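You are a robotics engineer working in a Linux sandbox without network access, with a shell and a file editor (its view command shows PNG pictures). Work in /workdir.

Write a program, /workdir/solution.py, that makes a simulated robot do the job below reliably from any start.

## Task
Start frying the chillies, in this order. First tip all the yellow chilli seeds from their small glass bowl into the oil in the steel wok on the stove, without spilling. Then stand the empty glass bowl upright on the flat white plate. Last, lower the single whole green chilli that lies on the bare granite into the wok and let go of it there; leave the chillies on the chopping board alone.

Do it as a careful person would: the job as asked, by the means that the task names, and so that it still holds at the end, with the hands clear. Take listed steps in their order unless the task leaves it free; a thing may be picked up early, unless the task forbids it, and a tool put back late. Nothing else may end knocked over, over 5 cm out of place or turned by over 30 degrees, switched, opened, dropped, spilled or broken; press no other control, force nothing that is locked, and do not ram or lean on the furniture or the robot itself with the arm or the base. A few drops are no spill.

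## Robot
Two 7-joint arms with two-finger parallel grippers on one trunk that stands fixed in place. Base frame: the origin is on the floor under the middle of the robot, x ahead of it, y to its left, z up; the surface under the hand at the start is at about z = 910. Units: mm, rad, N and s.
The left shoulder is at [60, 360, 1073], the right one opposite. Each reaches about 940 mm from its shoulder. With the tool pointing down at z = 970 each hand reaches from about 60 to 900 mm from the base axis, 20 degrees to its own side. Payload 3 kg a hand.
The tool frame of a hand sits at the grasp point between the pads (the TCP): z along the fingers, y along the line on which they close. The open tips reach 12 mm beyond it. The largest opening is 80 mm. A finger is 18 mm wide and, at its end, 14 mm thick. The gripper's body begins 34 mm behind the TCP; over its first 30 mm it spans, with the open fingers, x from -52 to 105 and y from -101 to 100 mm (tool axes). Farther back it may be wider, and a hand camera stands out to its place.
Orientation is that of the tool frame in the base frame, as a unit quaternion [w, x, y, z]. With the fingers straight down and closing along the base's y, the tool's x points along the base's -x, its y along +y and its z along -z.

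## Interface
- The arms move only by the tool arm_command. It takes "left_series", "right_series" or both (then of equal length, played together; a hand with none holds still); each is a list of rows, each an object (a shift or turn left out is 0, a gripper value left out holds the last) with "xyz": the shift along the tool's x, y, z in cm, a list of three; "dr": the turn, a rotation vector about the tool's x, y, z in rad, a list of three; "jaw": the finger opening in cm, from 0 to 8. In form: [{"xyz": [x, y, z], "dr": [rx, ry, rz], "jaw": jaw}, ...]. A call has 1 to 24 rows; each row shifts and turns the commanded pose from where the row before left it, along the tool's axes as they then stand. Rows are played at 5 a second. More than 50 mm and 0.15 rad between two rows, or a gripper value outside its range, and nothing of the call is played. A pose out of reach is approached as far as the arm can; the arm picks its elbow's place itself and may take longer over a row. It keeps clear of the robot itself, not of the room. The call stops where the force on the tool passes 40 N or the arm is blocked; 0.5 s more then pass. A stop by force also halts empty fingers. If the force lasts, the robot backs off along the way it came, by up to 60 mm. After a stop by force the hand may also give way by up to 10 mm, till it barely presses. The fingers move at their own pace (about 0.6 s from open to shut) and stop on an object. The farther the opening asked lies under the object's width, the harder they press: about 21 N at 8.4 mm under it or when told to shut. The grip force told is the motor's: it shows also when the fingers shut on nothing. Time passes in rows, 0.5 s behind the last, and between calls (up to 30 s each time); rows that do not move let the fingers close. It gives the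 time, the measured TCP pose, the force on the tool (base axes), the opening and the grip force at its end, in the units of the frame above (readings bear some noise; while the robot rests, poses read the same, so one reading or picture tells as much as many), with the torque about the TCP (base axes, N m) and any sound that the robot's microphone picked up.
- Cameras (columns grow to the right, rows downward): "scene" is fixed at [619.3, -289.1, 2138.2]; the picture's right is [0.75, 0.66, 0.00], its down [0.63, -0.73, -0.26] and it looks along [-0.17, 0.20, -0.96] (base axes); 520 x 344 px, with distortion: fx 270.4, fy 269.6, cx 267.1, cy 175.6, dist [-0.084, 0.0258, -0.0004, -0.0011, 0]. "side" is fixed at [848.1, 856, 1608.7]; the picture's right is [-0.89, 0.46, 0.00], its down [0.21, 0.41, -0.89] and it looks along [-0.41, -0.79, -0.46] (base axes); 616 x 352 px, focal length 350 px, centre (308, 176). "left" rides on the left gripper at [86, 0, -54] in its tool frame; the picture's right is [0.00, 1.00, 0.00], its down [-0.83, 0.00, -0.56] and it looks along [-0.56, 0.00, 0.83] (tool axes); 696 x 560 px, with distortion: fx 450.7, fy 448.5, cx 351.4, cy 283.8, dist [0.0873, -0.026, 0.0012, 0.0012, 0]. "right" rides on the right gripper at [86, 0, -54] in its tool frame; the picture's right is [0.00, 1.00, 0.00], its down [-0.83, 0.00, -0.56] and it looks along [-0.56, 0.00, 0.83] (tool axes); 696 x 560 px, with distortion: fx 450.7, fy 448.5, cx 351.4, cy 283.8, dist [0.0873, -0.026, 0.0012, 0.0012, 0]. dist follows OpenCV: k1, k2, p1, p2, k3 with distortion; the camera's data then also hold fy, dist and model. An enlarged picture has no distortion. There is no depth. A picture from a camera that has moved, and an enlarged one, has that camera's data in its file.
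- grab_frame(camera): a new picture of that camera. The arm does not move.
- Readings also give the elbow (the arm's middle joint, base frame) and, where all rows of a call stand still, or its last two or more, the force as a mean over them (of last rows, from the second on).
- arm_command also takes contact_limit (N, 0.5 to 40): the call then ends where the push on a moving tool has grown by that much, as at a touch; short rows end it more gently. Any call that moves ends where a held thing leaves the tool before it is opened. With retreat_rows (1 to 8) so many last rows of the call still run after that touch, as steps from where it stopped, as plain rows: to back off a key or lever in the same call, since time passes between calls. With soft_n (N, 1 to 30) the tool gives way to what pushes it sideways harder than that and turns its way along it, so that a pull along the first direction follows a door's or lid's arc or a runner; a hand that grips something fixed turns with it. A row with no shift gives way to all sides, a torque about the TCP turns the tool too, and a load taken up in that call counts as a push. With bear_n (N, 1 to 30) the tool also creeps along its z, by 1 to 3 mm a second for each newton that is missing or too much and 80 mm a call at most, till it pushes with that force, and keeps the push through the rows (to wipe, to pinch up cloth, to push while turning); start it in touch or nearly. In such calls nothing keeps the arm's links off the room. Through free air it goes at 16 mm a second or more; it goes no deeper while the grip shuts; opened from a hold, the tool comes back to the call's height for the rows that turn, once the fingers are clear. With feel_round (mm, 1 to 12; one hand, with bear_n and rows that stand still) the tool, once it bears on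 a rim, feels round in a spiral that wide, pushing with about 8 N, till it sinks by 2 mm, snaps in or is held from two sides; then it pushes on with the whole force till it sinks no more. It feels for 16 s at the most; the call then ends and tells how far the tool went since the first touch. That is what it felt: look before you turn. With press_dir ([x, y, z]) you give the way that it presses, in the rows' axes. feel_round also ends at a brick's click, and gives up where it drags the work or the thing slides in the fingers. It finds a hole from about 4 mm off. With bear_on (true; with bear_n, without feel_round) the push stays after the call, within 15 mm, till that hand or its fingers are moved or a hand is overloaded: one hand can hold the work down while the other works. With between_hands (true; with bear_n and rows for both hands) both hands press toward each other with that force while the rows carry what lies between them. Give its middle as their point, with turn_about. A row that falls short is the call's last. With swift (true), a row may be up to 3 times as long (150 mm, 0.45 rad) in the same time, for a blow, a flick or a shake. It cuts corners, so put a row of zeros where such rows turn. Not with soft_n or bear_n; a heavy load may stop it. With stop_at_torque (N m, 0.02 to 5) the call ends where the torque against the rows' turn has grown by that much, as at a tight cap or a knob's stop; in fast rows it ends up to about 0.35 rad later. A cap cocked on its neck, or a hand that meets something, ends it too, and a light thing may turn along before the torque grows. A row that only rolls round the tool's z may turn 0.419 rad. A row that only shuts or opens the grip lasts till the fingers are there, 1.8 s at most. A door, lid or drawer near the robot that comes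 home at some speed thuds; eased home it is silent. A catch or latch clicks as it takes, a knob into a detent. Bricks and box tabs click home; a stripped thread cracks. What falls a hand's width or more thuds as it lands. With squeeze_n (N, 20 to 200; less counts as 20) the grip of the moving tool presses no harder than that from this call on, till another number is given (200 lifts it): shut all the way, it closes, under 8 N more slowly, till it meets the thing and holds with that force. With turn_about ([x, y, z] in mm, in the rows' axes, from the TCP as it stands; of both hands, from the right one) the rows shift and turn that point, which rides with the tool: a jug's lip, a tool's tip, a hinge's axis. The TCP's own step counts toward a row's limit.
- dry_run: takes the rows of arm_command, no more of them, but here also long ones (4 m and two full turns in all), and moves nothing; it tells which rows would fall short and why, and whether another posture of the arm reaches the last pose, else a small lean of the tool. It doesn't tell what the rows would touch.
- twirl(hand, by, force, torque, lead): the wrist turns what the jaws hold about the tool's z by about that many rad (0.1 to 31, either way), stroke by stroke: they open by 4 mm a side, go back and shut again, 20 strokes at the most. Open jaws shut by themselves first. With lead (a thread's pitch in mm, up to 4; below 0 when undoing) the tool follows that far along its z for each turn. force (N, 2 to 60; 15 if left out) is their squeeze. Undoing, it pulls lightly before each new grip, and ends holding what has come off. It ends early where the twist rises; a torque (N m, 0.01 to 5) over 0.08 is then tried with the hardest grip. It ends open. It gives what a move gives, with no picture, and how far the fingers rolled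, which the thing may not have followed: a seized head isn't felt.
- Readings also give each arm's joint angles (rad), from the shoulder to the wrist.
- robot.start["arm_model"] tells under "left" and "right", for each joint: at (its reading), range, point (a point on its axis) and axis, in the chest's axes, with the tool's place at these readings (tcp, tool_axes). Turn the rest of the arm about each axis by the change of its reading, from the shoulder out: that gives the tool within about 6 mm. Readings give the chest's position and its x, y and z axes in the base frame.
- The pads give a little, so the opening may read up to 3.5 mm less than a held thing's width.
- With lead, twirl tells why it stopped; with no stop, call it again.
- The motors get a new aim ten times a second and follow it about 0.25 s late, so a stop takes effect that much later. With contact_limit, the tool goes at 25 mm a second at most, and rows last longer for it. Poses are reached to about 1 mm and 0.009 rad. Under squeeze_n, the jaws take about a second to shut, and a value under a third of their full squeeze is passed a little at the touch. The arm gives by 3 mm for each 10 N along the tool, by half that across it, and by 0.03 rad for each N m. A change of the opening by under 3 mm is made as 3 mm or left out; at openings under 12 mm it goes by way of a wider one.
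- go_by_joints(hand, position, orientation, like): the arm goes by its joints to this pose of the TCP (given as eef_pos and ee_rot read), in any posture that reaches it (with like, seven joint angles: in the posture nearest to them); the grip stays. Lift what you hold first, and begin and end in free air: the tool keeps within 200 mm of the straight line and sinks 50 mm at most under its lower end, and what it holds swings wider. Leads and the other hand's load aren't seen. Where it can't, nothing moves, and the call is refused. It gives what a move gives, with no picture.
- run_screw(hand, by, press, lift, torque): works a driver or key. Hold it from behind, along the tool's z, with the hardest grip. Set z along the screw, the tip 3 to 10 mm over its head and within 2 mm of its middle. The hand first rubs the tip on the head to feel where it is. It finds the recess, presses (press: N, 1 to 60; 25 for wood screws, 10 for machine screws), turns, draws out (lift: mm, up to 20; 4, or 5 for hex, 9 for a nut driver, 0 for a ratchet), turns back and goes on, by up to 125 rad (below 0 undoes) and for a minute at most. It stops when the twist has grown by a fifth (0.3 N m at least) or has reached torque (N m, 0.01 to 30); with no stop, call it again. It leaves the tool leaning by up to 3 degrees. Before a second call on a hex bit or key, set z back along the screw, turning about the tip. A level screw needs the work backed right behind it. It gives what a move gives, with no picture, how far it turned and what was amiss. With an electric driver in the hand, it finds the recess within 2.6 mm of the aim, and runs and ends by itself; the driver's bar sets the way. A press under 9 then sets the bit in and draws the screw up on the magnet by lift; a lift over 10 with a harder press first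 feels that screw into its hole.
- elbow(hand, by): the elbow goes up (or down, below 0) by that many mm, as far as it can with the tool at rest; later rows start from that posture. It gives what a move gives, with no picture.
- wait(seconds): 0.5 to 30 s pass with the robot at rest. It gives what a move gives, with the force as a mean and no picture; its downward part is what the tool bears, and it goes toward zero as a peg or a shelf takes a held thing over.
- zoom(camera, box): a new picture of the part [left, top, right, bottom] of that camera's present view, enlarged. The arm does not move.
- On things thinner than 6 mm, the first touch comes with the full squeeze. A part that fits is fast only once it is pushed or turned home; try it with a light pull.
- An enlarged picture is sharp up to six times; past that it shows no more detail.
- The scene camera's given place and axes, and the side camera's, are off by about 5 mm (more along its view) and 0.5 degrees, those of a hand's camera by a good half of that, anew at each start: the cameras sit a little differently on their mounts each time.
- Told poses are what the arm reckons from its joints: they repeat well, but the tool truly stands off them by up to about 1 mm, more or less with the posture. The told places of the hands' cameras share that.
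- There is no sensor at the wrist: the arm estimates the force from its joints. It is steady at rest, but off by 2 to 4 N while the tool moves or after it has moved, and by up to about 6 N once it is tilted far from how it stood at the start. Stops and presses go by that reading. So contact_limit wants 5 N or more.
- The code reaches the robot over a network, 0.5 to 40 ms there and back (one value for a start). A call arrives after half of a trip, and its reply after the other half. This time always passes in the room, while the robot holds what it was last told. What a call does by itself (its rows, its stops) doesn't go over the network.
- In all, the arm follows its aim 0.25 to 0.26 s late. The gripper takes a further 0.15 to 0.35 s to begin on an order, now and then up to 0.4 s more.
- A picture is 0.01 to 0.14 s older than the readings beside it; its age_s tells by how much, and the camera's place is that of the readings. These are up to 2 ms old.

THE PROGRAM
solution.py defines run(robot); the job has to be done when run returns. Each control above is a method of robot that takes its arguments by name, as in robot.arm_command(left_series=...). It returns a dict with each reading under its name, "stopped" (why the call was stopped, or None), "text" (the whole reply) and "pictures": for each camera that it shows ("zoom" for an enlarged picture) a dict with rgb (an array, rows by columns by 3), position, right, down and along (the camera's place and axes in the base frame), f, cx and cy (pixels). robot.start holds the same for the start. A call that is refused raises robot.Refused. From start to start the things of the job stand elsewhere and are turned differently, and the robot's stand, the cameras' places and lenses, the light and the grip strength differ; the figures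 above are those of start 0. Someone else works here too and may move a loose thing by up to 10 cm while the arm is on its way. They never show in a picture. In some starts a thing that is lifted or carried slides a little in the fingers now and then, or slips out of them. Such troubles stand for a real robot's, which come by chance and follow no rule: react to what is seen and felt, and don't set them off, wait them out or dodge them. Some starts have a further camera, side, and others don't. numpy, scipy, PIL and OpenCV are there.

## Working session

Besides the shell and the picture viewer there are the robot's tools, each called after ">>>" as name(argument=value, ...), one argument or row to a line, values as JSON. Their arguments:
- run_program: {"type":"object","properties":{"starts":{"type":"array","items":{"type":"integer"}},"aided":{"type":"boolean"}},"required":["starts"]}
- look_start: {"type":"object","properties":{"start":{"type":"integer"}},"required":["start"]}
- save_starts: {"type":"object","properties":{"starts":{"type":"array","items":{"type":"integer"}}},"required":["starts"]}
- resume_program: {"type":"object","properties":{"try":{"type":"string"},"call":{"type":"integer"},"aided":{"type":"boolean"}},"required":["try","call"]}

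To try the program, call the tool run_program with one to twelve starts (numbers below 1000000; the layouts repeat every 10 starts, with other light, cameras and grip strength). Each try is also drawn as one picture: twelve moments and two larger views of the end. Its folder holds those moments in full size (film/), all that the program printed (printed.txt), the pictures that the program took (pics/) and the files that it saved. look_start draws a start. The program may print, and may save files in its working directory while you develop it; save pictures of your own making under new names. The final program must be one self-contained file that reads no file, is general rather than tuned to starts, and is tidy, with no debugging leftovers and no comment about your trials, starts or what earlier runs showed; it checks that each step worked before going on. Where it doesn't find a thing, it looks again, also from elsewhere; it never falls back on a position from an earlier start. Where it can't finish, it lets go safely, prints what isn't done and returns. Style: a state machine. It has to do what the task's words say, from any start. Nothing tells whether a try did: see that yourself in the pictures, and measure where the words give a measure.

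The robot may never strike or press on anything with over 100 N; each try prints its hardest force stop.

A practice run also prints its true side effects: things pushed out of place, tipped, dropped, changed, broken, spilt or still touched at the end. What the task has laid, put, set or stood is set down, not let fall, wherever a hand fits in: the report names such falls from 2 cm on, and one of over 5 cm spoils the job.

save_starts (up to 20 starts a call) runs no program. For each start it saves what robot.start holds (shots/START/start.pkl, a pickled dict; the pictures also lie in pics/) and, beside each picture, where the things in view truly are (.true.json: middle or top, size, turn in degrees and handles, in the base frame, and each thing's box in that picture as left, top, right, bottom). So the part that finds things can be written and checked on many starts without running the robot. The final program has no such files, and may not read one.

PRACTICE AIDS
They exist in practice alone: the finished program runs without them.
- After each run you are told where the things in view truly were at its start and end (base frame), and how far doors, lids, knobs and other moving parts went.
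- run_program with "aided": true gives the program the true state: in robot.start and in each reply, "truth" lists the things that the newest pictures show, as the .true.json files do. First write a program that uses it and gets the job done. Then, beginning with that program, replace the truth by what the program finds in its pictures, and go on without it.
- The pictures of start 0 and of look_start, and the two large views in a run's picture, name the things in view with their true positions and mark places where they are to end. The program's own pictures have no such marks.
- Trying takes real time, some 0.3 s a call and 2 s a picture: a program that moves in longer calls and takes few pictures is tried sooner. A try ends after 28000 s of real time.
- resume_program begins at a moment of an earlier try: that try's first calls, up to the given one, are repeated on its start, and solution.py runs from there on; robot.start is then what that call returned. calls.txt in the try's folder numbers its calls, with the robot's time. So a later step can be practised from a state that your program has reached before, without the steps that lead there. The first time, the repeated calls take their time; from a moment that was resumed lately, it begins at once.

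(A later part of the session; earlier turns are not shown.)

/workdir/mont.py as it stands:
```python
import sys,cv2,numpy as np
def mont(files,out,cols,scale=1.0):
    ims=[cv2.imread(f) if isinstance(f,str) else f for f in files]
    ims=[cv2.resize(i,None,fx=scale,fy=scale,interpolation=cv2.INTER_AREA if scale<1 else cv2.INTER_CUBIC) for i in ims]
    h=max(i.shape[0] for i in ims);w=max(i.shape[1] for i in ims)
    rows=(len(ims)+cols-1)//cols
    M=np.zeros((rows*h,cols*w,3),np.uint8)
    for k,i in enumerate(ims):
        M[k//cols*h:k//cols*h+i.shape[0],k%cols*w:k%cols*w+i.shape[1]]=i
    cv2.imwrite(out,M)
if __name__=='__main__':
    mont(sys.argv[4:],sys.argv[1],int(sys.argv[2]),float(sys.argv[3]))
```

View /workdir/v/left.png

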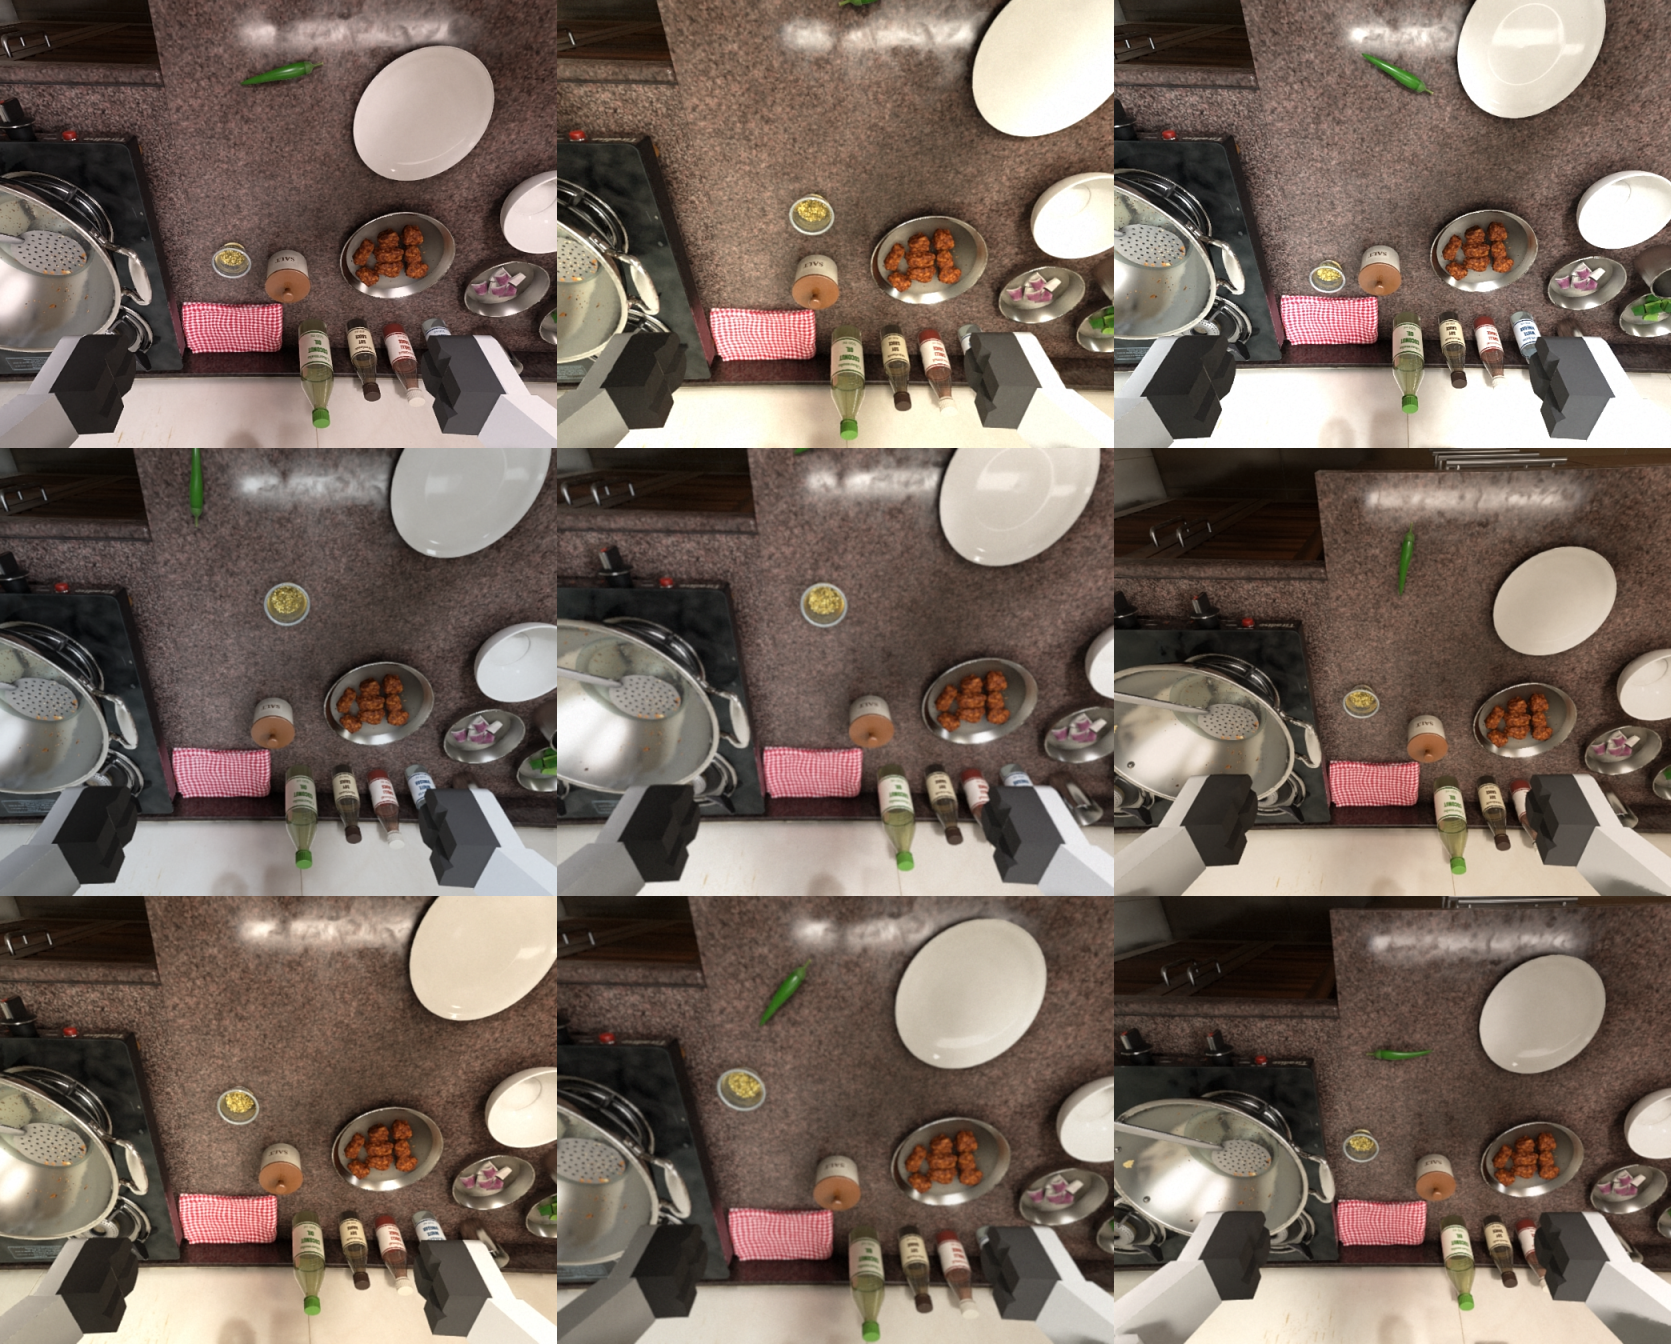

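View /workdir/v/scene.png

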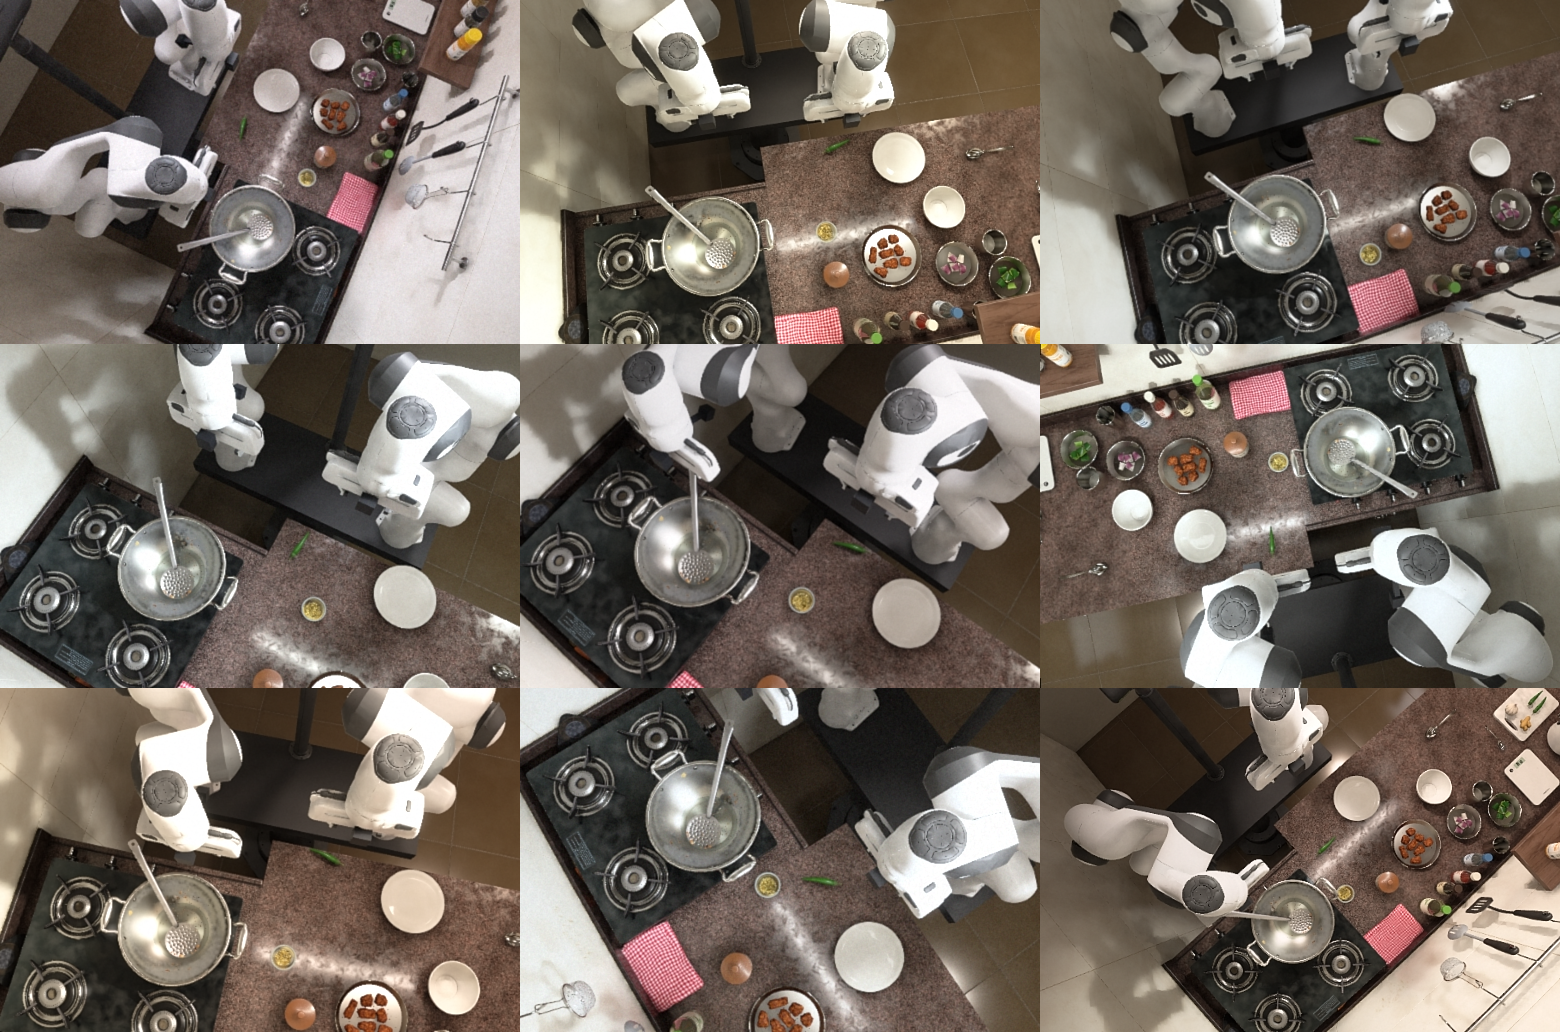

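View /workdir/v/right.png

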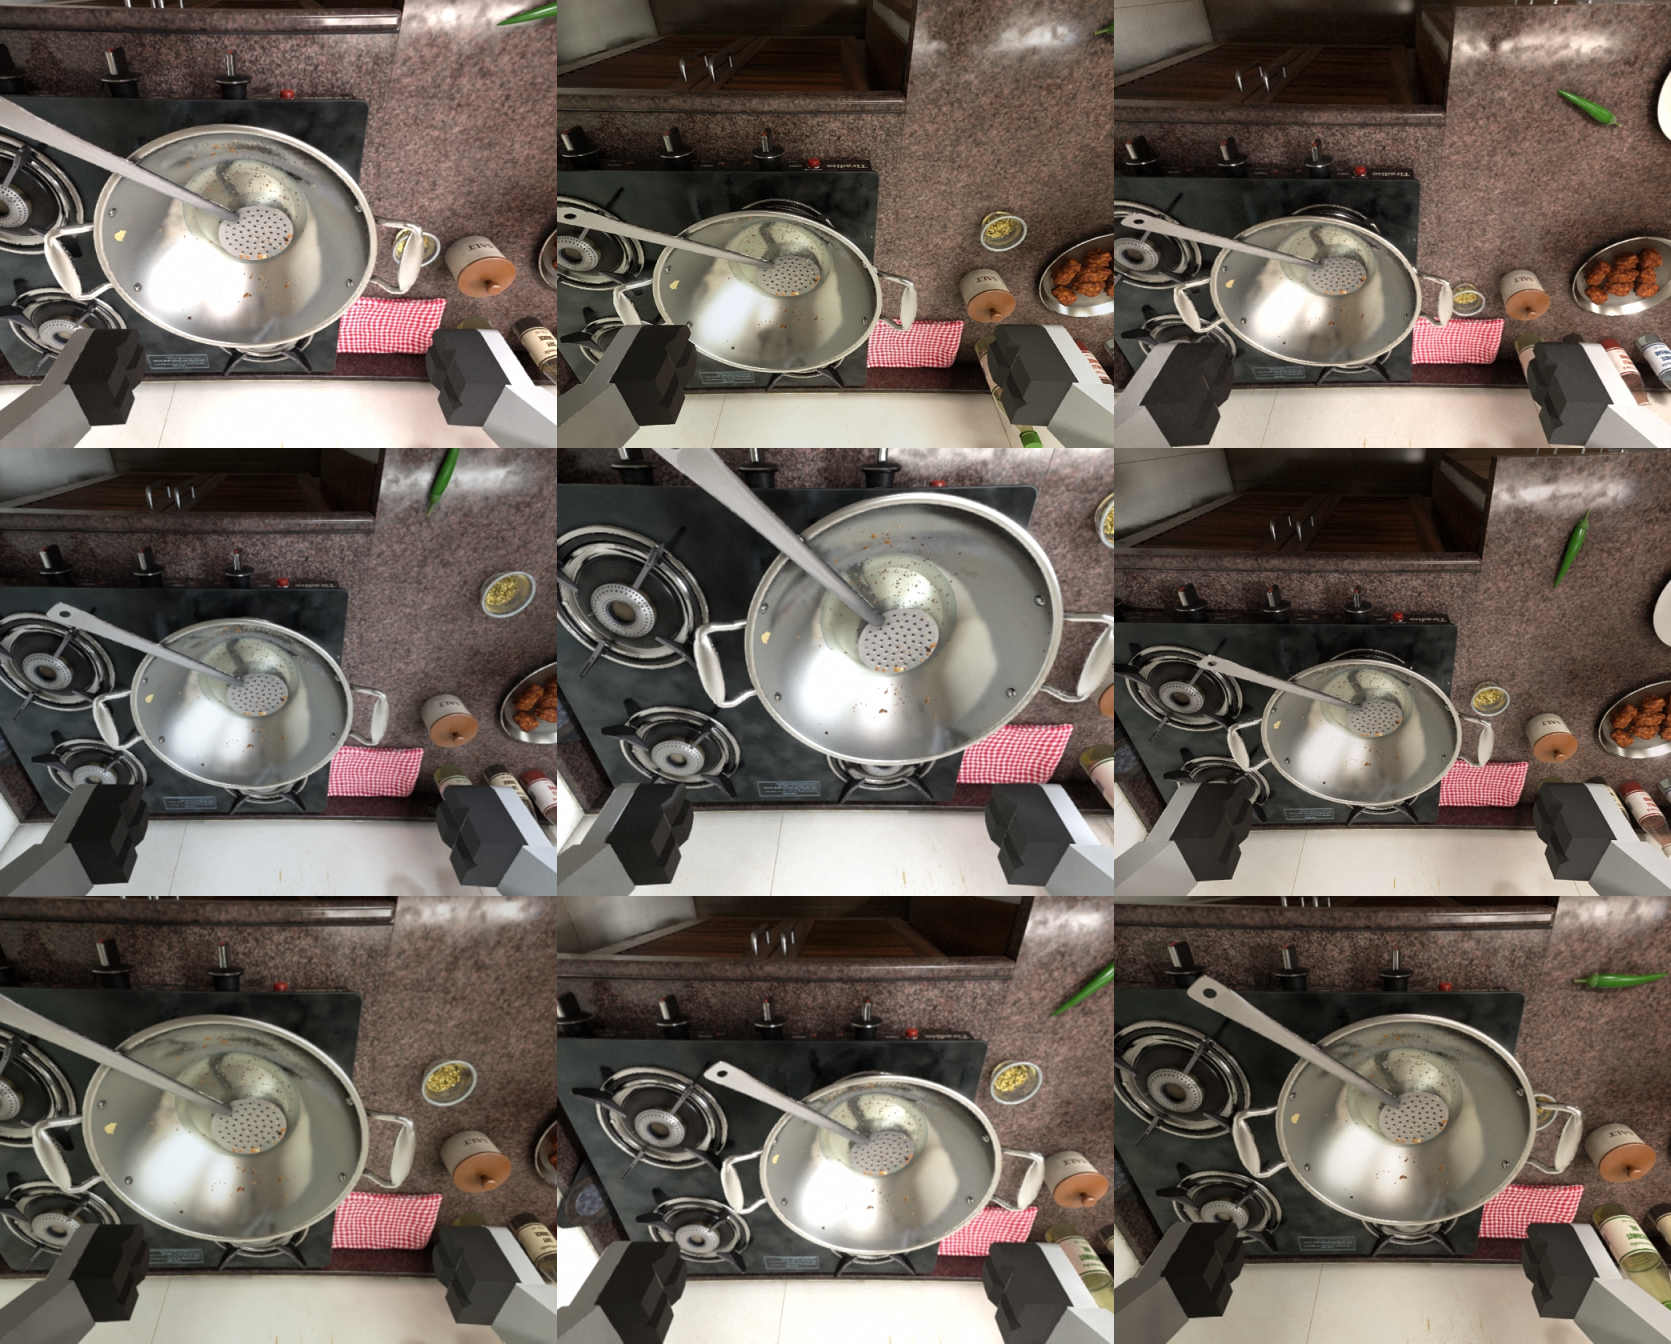

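View /workdir/v/side.png

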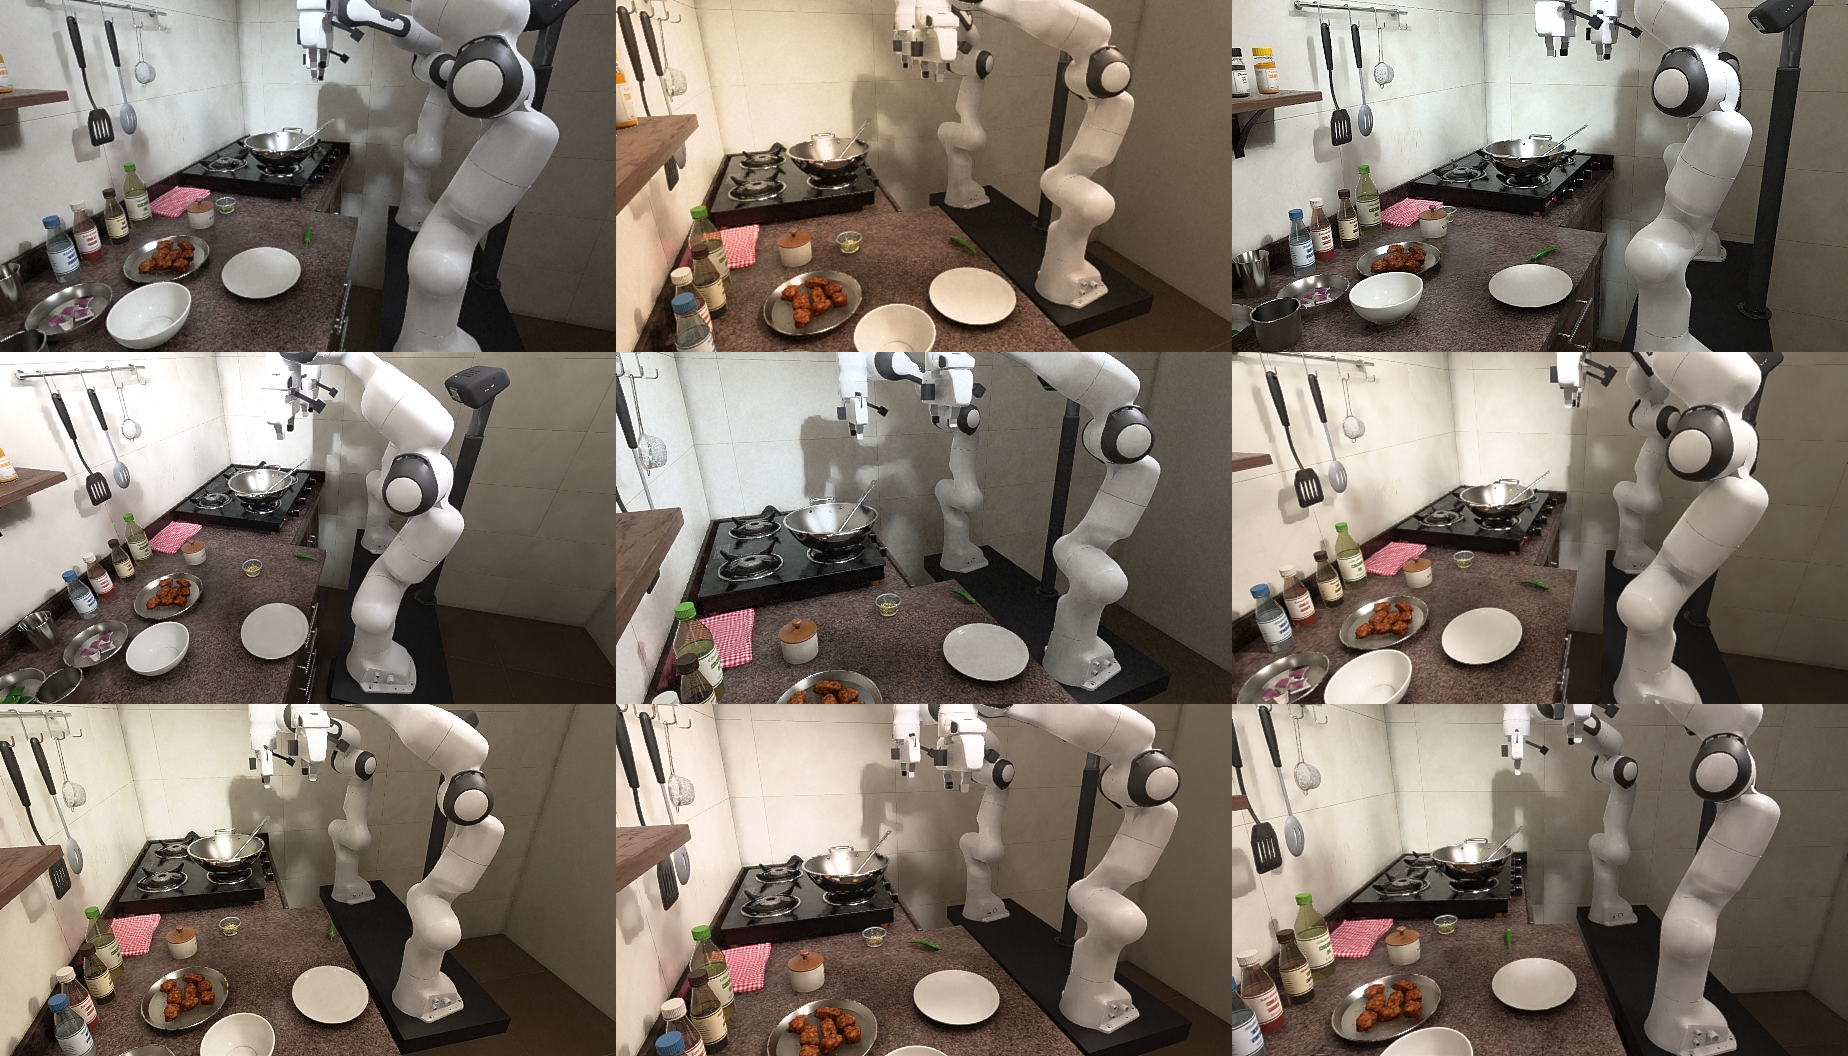

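```bash
cd /workdir; cat > devlib.py <<'E'
import numpy as np, cv2, pickle, time
from scipy.spatial.transform import Rotation as Rot, Slerp
def quat_to_R(q): return Rot.from_quat([q[1],q[2],q[3],q[0]]).as_matrix()
def R_to_quat(R):
    x,y,z,w=Rot.from_matrix(R).as_quat(); return [float(w),float(x),float(y),float(z)]
def rot(axis,a): 
    axis=np.asarray(axis,float); return Rot.from_rotvec(axis/np.linalg.norm(axis)*a).as_matrix()
DOWN=np.diag([-1.,1,-1])
def toolR(yaw,tilt=0.):
    # fingers lean toward heading yaw by tilt; camera is on the side opposite to heading (below when tilt>0)
    return rot([0,0,1],np.radians(yaw))@rot([0,1,0],-np.radians(tilt))@DOWN
CAMP=np.array([86.,0,-54]); CAMR=np.array([[0,1,0],[-.8285,0,-.56],[-.56,0,.8285]]).T
def look_pose(eye,target,right):
    a=np.array(target,float)-eye; a/=np.linalg.norm(a); r=np.array(right,float); r-=a*(r@a); r/=np.linalg.norm(r)
    C=np.c_[r,np.cross(a,r),a]; R=C@CAMR.T; R=Rot.from_matrix(R).as_matrix()
    return np.array(eye,float)-R@CAMP,R
class Dev:
    def __init__(s,robot): s.r=robot; s.last=robot.start; s.n=0; s.log=[]
    def pose(s,h): return np.array(s.last[h+'_eef_pos'],float),quat_to_R(s.last[h+'_ee_rot'])
    def keep(s,r):
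        s.last={**s.last,**r}; return r
    def path(s,h,poses,step=40.,turn=.12,jaw=None,**kw):
        p,R=s.pose(h); rows=[]
        for p1,R1 in poses:
            p1=np.array(p1,float); rv=Rot.from_matrix(R.T@R1).as_rotvec()
            n=max(1,int(np.ceil(max(np.linalg.norm(p1-p)/step,np.linalg.norm(rv)/turn))))
            d=(p1-p)/n
            for i in range(n):
                row={'xyz':(R.T@d/10).tolist(),'dr':(rv/n).tolist()}
                if jaw is not None: row['jaw']=jaw/10
                rows.append(row); R=R@Rot.from_rotvec(rv/n).as_matrix()
            p=p1
        for i in range(0,len(rows),24):
            r=s.keep(s.r.arm_command(**{h+'_series':rows[i:i+24]},**kw))
            if r['stopped']: print('STOP',r['stopped']); break
        q,Q=s.pose(h); print(h,'t',s.last['t'],'at',q,'err',np.round(q-poses[-1][0],1),round(np.degrees(Rot.from_matrix(Q.T@poses[-1][1]).magnitude()),2),'F',s.last[h+'_contact_force'],'w',s.last[h+'_gripper_width'],s.last[h+'_gripper_force'],'q',s.last[h+'_joint angles'],'pics',list(r.get('pictures',{})))
        return r
    def move(s,h,p,R,**kw): return s.path(h,[(np.array(p,float),R)],**kw)
    def jaw(s,h,w,**kw):
        r=s.keep(s.r.arm_command(**{h+'_series':[{'jaw':w/10}]},**kw)); print('jaw',r[h+'_gripper_width'],r[h+'_gripper_force'],r['stopped']); return r
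    def snap(s,cam,name,box=None):
        r=s.r.grab_frame(camera=cam) if box is None else s.r.zoom(camera=cam,box=[int(b) for b in box])
        pic=dict(r['pictures'][cam if box is None else 'zoom'])
        pic['read']={k:v for k,v in s.last.items() if k not in('pictures','text','arm_model')}
        if 'truth' in r: pic['truth']=r['truth']
        pickle.dump(pic,open(name+'.pkl','wb')); cv2.imwrite(name+'.png',pic['rgb'][...,::-1]); return pic
E
cat > e1.py <<'E'
def run(robot):
    d=Dev(robot)
    # right hand held still, left hand turned in front of its camera
    p,R=look_pose(np.array([400.,-200,1400]),[400,300,1400],[-1,0,0]); 
    print(p,R)
    d.move('left',[400,300,1330],toolR(0))
    p,R=look_pose(np.array([400.,-150,1400]),[400,300,1400],[-1,0,0])
    d.move('right',[400,-200,1400],toolR(90))
    r=d.move('right',p,R); print(r['text'])
    d.snap('right','g0')
    for k,y in enumerate([-45,-90,45,90]):
        d.move('left',[400,300,1330],toolR(y)); d.snap('right','g%d'%(k+1))
    d.move('left',[400,200,1400],toolR(-90,80)); d.snap('right','g5')
    r=robot.zoom(camera='right',box=[200,150,500,400]); print(r['text']); print({k:(v if k!='rgb' else v.shape) for k,v in r['pictures']['zoom'].items()}); print(r.keys())
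    r=robot.dry_run(left_series=[{'xyz':[0,0,10]},{'xyz':[0,0,100]}]); print(r)
E
cat devlib.py e1.py > solution.py
```

```text
(no output)
```

>>> run_program(
  starts=[0],
  aided=true,
)

```text
start 0: the program ran to its end; ended at 22 s after 17 calls; force stops 0; side effects: none; picture: runs/002_start0/film.png
truly, at the start (base frame, mm): chilli seed bowl middle [531.0, 147.0, 929.0], turned -128.0 degrees; steel kadai middle [622.0, -210.0, 1076.0], turned -89.0 degrees; serving plate middle [427.0, 370.0, 920.0], turned 91.0 degrees; chilli middle [391.0, 106.0, 920.0], turned -5.0 degrees; steel skimmer middle [558.0, -265.0, 1103.0], turned -142.0 degrees; pan support middle [622.0, -210.0, 1012.0], turned -43.0 degrees; front left burner knob middle [472.0, -222.0, 954.0], turned to 0.0 degrees (shut 0.0, open 170.0)
truly, at the end (base frame, mm): chilli seed bowl middle [531.0, 147.0, 929.0], turned -128.0 degrees; steel kadai middle [622.0, -210.0, 1076.0], turned -89.0 degrees; serving plate middle [427.0, 370.0, 920.0], turned 91.0 degrees; chilli middle [391.0, 106.0, 920.0], turned -5.0 degrees; steel skimmer middle [558.0, -265.0, 1103.0], turned -142.0 degrees
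truly, parts that move: front left burner knob turns from 0 (shut) to 170 (open) degrees: 0 at the start, 0 to 0 on the way, 0 at the end
 position: [0.1, -0.3, 1073.0]
chest axes: [[1.0, 0.0, -0.0001], [0.0, 1.0, 0.0001], [0.0001, -0.0001, 1.0]]
left t 9.3 at [ 400.6  300.3 1330.3] err [0.6 0.3 0.3] 0.21 F [0.9, -0.7, 1.9] w 80.2 0.1 q [0.405, -0.585, -0.145, 1.953, -0.08, 1.77, -0.518] pics []
left t 11.3 at [ 399.7  300.4 1330.6] err [-0.3  0.4  0.6] 0.23 F [0.1, 0.3, 0.1] w 80.2 0.1 q [0.618, -0.611, -0.271, 1.95, -0.157, 1.785, -1.208] pics []
left t 15.9 at [ 399.7  299.9 1330.5] err [-0.3 -0.1  0.5] 0.36 F [0.5, -2.0, 1.3] w 80.2 0.1 q [0.009, -0.588, 0.105, 1.96, 0.058, 1.759, 0.894] pics []
left t 17.9 at [ 399.7  300.5 1329.8] err [-0.3  0.5 -0.2] 0.4 F [-0.4, -0.2, 0.8] w 80.2 0.1 q [-0.168, -0.599, 0.209, 1.955, 0.122, 1.777, 1.607] pics []
left t 21.7 at [ 399.7  254.  1361.5] err [ -0.3  54.  -38.5] 97.62 F [1.3, -0.9, -0.5] w 80.2 0.0 q [-1.99, -0.88, 1.009, 1.339, 0.813, 3.025, 2.073] pics []
2.25 times; it has an f, cx and cy of its own
{'position': array([ 399.7, -150.6, 1399.3]), 'right': array([-1.    ,  0.0064, -0.0048]), 'down': array([-4.8e-03, -7.0e-04,  1.0e+00]), 'along': array([6.4e-03, 1.0e+00, 8.0e-04]), 'f': 1014.4, 'cx': 351.4, 'cy': 300.6, 'age_s': 0.076, 'rgb': (562, 696, 3)}
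dict_keys(['stopped', 'text', '2.25 times; it has an f, cx and cy of its own', 'truth', 'pictures'])
{'stopped': None, 'text': "left hand would fall short: row 2 (row 2: the arm would meet the robot's body; short by 780.0 mm and 0.0 rad; no clear posture reaches the last pose from here)", 'left hand would fall short': "row 2 (row 2: the arm would meet the robot's body; short by 780.0 mm and 0.0 rad; no clear posture reaches the last pose from here)", 'truth': [{'name': 'chilli seed bowl', 'centre': [531.0, 147.0, 929.0], 'size': [73.0, 71.0, 39.0], 'yaw': -128.0, 'tilt': 0, 'foot_top_z': [910.0, 949.0]}, {'name': 'steel kadai', 'centre': [622.0, -210.0, 1076.0], 'size': [385.0, 298.0, 110.0], 'yaw': -89.0, 'tilt': 0, 'foot_top_z': [1021.0, 1131.0], 'handles': [[626.0, -392.0, 1124.0], [618.0, -29.0, 1124.0]]}, {'name': 'serving plate', 'centre': [427.0, 370.0, 920.0], 'size': [200.0, 197.0, 20.0], 'yaw': 91.0, 'tilt': 0, 'foot_top_z': [910.0, 930.0]}, {'name': 'chilli', 'centre': [391.0, 106.0, 920.0], 'size': [123.0, 18.0, 20.0], 'yaw': -5.0, 'tilt': 0, 'foot_top_z': [910.0, 930.0]}, {'name': 'steel skimmer', 'centre': [558.0, -265.0, 1103.0], 'size': [341.0, 97.0, 105.0], 'yaw': -142.0, 'tilt': 10, 'foot_top_z': [1022.0, 1185.0], 'handles': [[482.0, -324.0, 1146.0]]}], 'pictures': {}}
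```

```bash
cd /workdir; ls runs/002_start0 runs/002_start0/*/ | head -50; cat runs/002_start0/printed.txt | cut -c1-250 | head -30; cat runs/002_start0/calls.txt | cut -c1-200; python3 mont.py v/a.png 3 0.9 $(find runs/002_start0 -name 'g[0-5].png' | sort)
```

```text
runs/002_start0:
calls.txt
film
film.png
g0.pkl
g0.png
g1.pkl
g1.png
g2.pkl
g2.png
g3.pkl
g3.png
g4.pkl
g4.png
g5.pkl
g5.png
pics
printed.txt
solution.py

runs/002_start0/film/:
00_0s.png
01_0s.png
02_5s.png
03_5s.png
04_5s.png
05_11s.png
06_11s.png
07_18s.png
08_18s.png
09_18s.png
10_22s.png
11_22s.png

runs/002_start0/pics/:
000_left.json
000_left.png
000_right.json
000_right.png
000_scene.json
000_scene.png
000_side.json
000_side.png
005_right.json
005_right.png
007_right.json
007_right.png
010_right.json
010_right.png
012_right.json
[ 400.         -107.101569   1441.01074881] [[-6.93889390e-17 -1.00000000e+00 -1.66533454e-16]
 [-5.59996570e-01 -6.93889390e-17  8.28494925e-01]
 [-8.28494925e-01  1.66533454e-16 -5.59996570e-01]]
left t 1.8 at [ 399.7  299.6 1329.6] err [-0.3 -0.4 -0.4] 0.28 F [0.6, 0.3, 0.1] w 80.2 0.2 q [0.222, -0.578, -0.03, 1.957, -0.014, 1.765, 0.192] pics []
right t 5.1 at [ 399.9 -199.4 1400.5] err [-0.1  0.6  0.5] 0.23 F [-1.3, -0.5, 0.3] w 80.2 0.1 q [0.414, -0.387, 0.017, 1.602, 0.009, 1.929, -1.14] pics []
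right t 7.4 at [ 399.8  -58.  1440.7] err [-0.2 -0.9 -0.3] 0.48 F [-0.4, -1.9, -2.7] w 80.2 0.1 q [0.538, -0.525, -0.075, 1.941, 0.838, 1.278, -1.168] pics []
t: 7.4
left_eef_pos: [400.1, 299.6, 1329.6]
left_ee_rot: [0.0, 0.0, 1.0, 0.0]
left_contact_force: [1.5, 0.7, -0.3]
left_torque: [-0.13, 0.39, 0.29]
left_gripper_width: 80.2
left_gripper_force: 0.0
left_joint angles: [0.222, -0.579, -0.028, 1.958, -0.016, 1.763, 0.194]
left_elbow: [-41.0, 385.0, 1383.1]
right_eef_pos: [399.8, -58.0, 1440.7]
right_ee_rot: [0.333, -0.624, 0.626, 0.328]
right_contact_force: [-0.4, -1.9, -2.7]
right_torque: [-0.02, 0.04, -0.03]
right_gripper_width: 80.2
right_gripper_force: 0.1
right_joint angles: [0.538, -0.525, -0.075, 1.941, 0.838, 1.278, -1.168]
right_elbow: [-12.0, -410.0, 1388.0]
right joints allow a turn about the tool's z of: [3.316, -3.665]
chest position: [0.1, -0.3, 1073.0]
chest axes: [[1.0, 0.0, -0.0001], [0.0, 1.0, 0.0001], [0.0001, -0.0001, 1.0]]
left t 9.3 at [ 400.6  300.3 1330.3] err [0.6 0.3 0.3] 0.21 F [0.9, -0.7, 1.9] w 80.2 0.1 q [0.405, -0.585, -0.145, 1.953, -0.08, 1.77, -0.518] pics []
left t 11.3 at [ 399.7  300.4 1330.6] err [-0.3  0.4  0.6] 0.23 F [0.1, 0.3, 0.1] w 80.2 0.1 q [0.618, -0.611, -0.271, 1.95, -0.157, 1.785, -1.208] pics []
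left t 15.9 at [ 399.7  299.9 1330.5] err [-0.3 -0.1  0.5] 0.36 F [0.5, -2.0, 1.3] w 80.2 0.1 q [0.009, -0.588, 0.105, 1.96, 0.058, 1.759, 0.894] pics []
left t 17.9 at [ 399.7  300.5 1329.8] err [-0.3  0.5 -0.2] 0.4 F [-0.4, -0.2, 0.8] w 80.2 0.1 q [-0.168, -0.599, 0.209, 1.955, 0.122, 1.777, 1.607] pics []
1 1.8 s arm_command
2 5.1 s arm_command
3 7.4 s arm_command
4 7.4 s grab_frame
5 9.3 s arm_command
6 9.3 s grab_frame
7 11.3 s arm_command
8 11.3 s grab_frame
9 15.9 s arm_command
10 15.9 s grab_frame
11 17.9 s arm_command
12 17.9 s grab_frame
13 21.0 s arm_command
14 21.7 s arm_command
15 21.7 s grab_frame
16 21.8 s zoom
17 21.8 s dry_run
```

View /workdir/v/a.png

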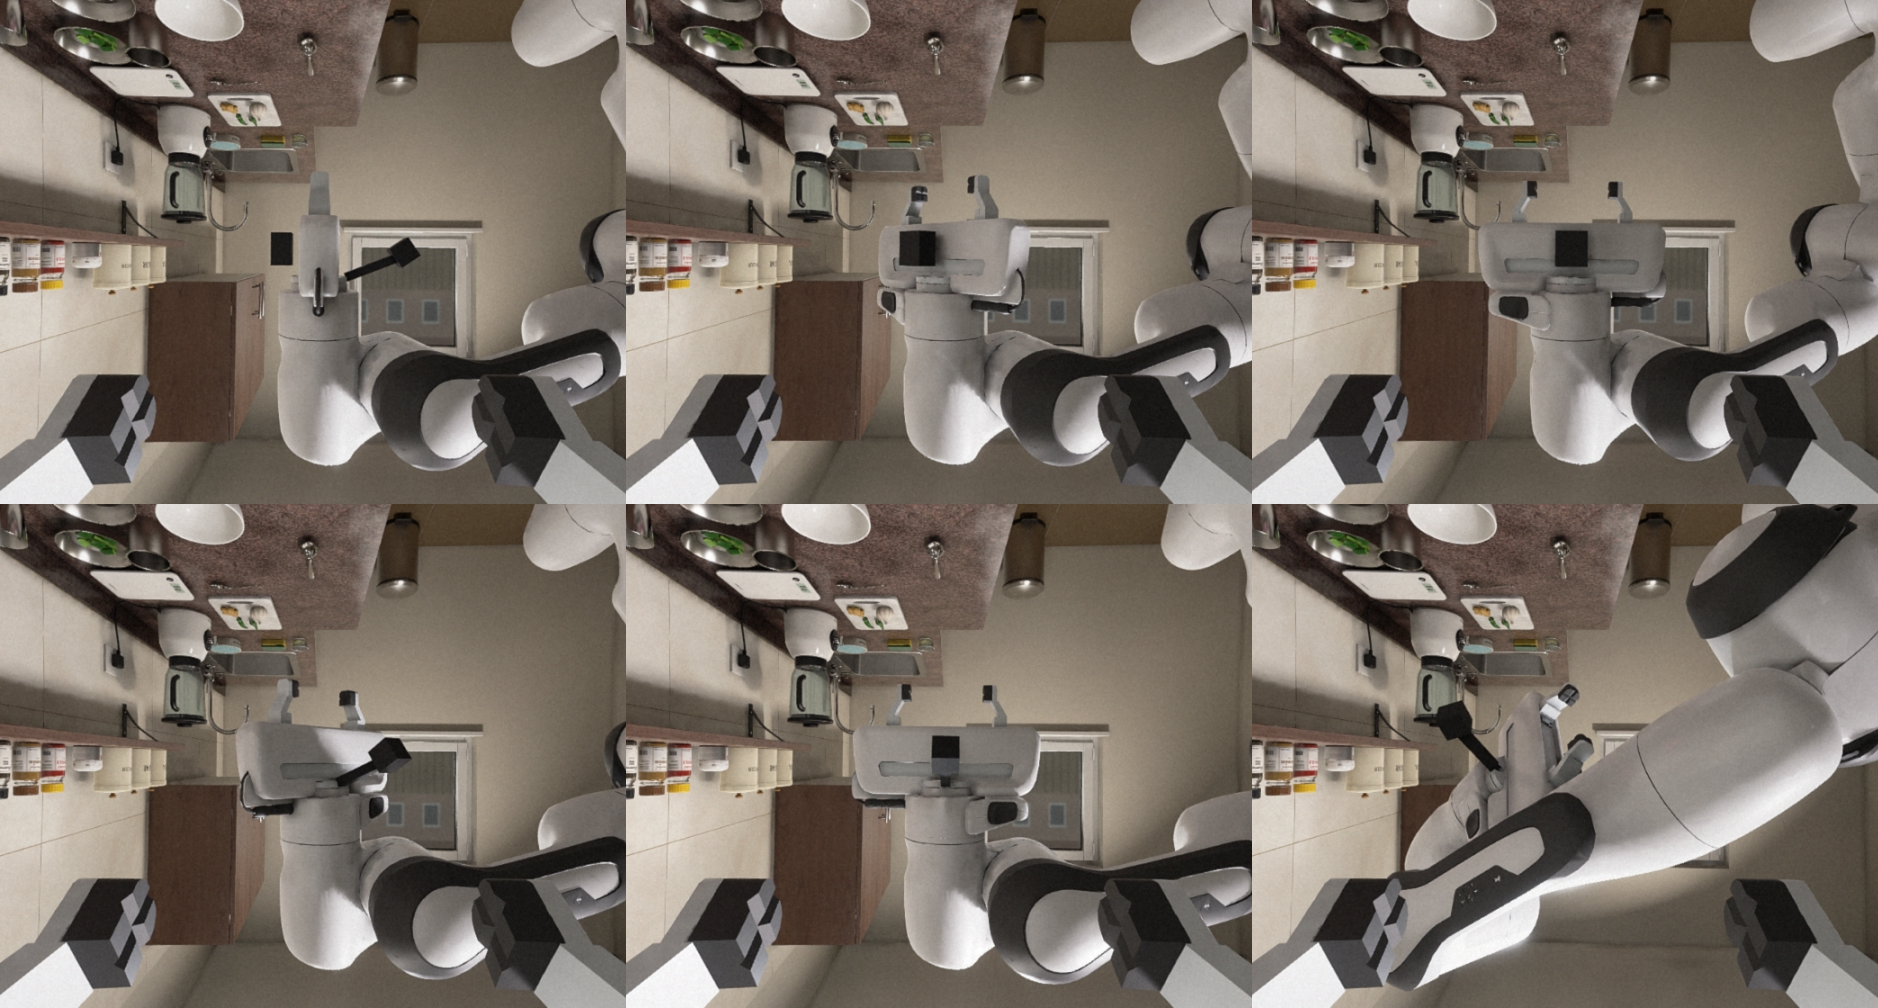

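```bash
cd /workdir; cat > vis.py <<'E'
import numpy as np,cv2,pickle
from devlib import *
def project(pic,P):
    P=np.asarray(P,float)-pic['position']
    z=P@pic['along']; x=P@pic['right']/z; y=P@pic['down']/z
    k1,k2,p1,p2,k3=pic.get('dist',np.zeros(5)); r2=x*x+y*y; g=1+r2*(k1+r2*(k2+r2*k3))
    u=x*g+2*p1*x*y+p2*(r2+2*x*x); v=y*g+p1*(r2+2*y*y)+2*p2*x*y
    return np.stack([u*pic['f']+pic['cx'],v*pic.get('fy',pic['f'])+pic['cy']],-1)
def rays(pic,uv):
    K=np.array([[pic['f'],0,pic['cx']],[0,pic.get('fy',pic['f']),pic['cy']],[0,0,1]])
    n=cv2.undistortPoints(np.asarray(uv,float).reshape(-1,1,2),K,np.asarray(pic.get('dist',np.zeros(5)),float)).reshape(-1,2)
    d=n[:,:1]*pic['right']+n[:,1:]*pic['down']+pic['along']; return d/np.linalg.norm(d,axis=1,keepdims=True)
def onz(pic,uv,z):
    d=rays(pic,uv); return pic['position']+d*((z-pic['position'][2])/d[:,2])[:,None]
def plane(pic,o,a,b,ar,br,s=2,grid=20,img=None):
    A,B=np.meshgrid(np.arange(ar[0],ar[1],1/s),np.arange(br[0],br[1],1/s))
    uv=project(pic,np.asarray(o)+A[...,None]*np.asarray(a)+B[...,None]*np.asarray(b)).astype('f4')
    im=cv2.remap(np.ascontiguousarray(pic['rgb'][...,::-1]),uv[...,0],uv[...,1],cv2.INTER_CUBIC)
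    if grid:
        ov=im.copy()
        for t in range(int(np.ceil(ar[0]/grid))*grid,int(ar[1]),grid):
            x=int((t-ar[0])*s); cv2.line(ov,(x,0),(x,9999),(0,255,0),1); cv2.putText(im,str(t),(x-10,12),0,.35,(0,255,255),1); cv2.putText(ov,str(t),(x-10,12),0,.35,(0,255,255),1)
        for t in range(int(np.ceil(br[0]/grid))*grid,int(br[1]),grid):
            y=int((t-br[0])*s); cv2.line(ov,(0,y),(9999,y),(0,255,0),1); cv2.putText(im,str(t),(0,y),0,.35,(0,255,255),1);cv2.putText(ov,str(t),(0,y),0,.35,(0,255,255),1)
        im=cv2.addWeighted(im,.7,ov,.3,0)
    return im
def L(f): return pickle.load(open(f,'rb'))
E
python3 -c "
from vis import *; from mont import mont
ims=[]
for f,ax in(('g0',0),('g2',1)):
    p=L('runs/002_start0/%s.pkl'%f); o=np.array(p['read']['left_eef_pos']);R=quat_to_R(p['read']['left_ee_rot'])
    ims.append(plane(p,o,R[:,ax],R[:,2],(-150,150),(-300,30),2.6))
mont(ims,'v/a.png',2)
"
cat > e2.py <<'E'
def run(robot):
    d=Dev(robot); T={t['name']:t for t in robot.start['truth']}
    b=np.array(T['chilli seed bowl']['centre']); w=np.array(T['steel kadai']['centre']); c=np.array(T['chilli']['centre'])
    d.move('right',*look_pose(w+[-50,0,330],w,[0,1,0])); d.snap('right','w0')
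    d.move('right',*look_pose(w+[-150,60,260],w,[0,1,0])); d.snap('right','w1')
    d.move('right',[330,-400,1400],toolR(0))
    d.move('left',*look_pose(b+[-120,60,450],b+[0,60,0],[0,1,0])); d.snap('left','b0')
    d.move('left',*look_pose(b+[-100,0,200],b,[0,1,0])); d.snap('left','b1'); d.snap('left','b2',[270,220,430,350])
    d.move('left',*look_pose(b+[-220,0,80],b,[0,1,0])); d.snap('left','b3'); d.snap('left','b4',[270,220,430,350])
    d.move('left',*look_pose(c+[-60,0,230],c,[0,1,0])); d.snap('left','c0')
    from_side=robot.start['pictures']['side']
    P=b-from_side['position']; z=P@from_side['along']; u=P@from_side['right']/z*from_side['f']+from_side['cx']; v=P@from_side['down']/z*from_side['f']+from_side['cy']
    d.snap('side','s0',[u-50,v-30,u+50,v+30])
E
cat devlib.py e2.py > solution.py
```

```text
(no output)
```

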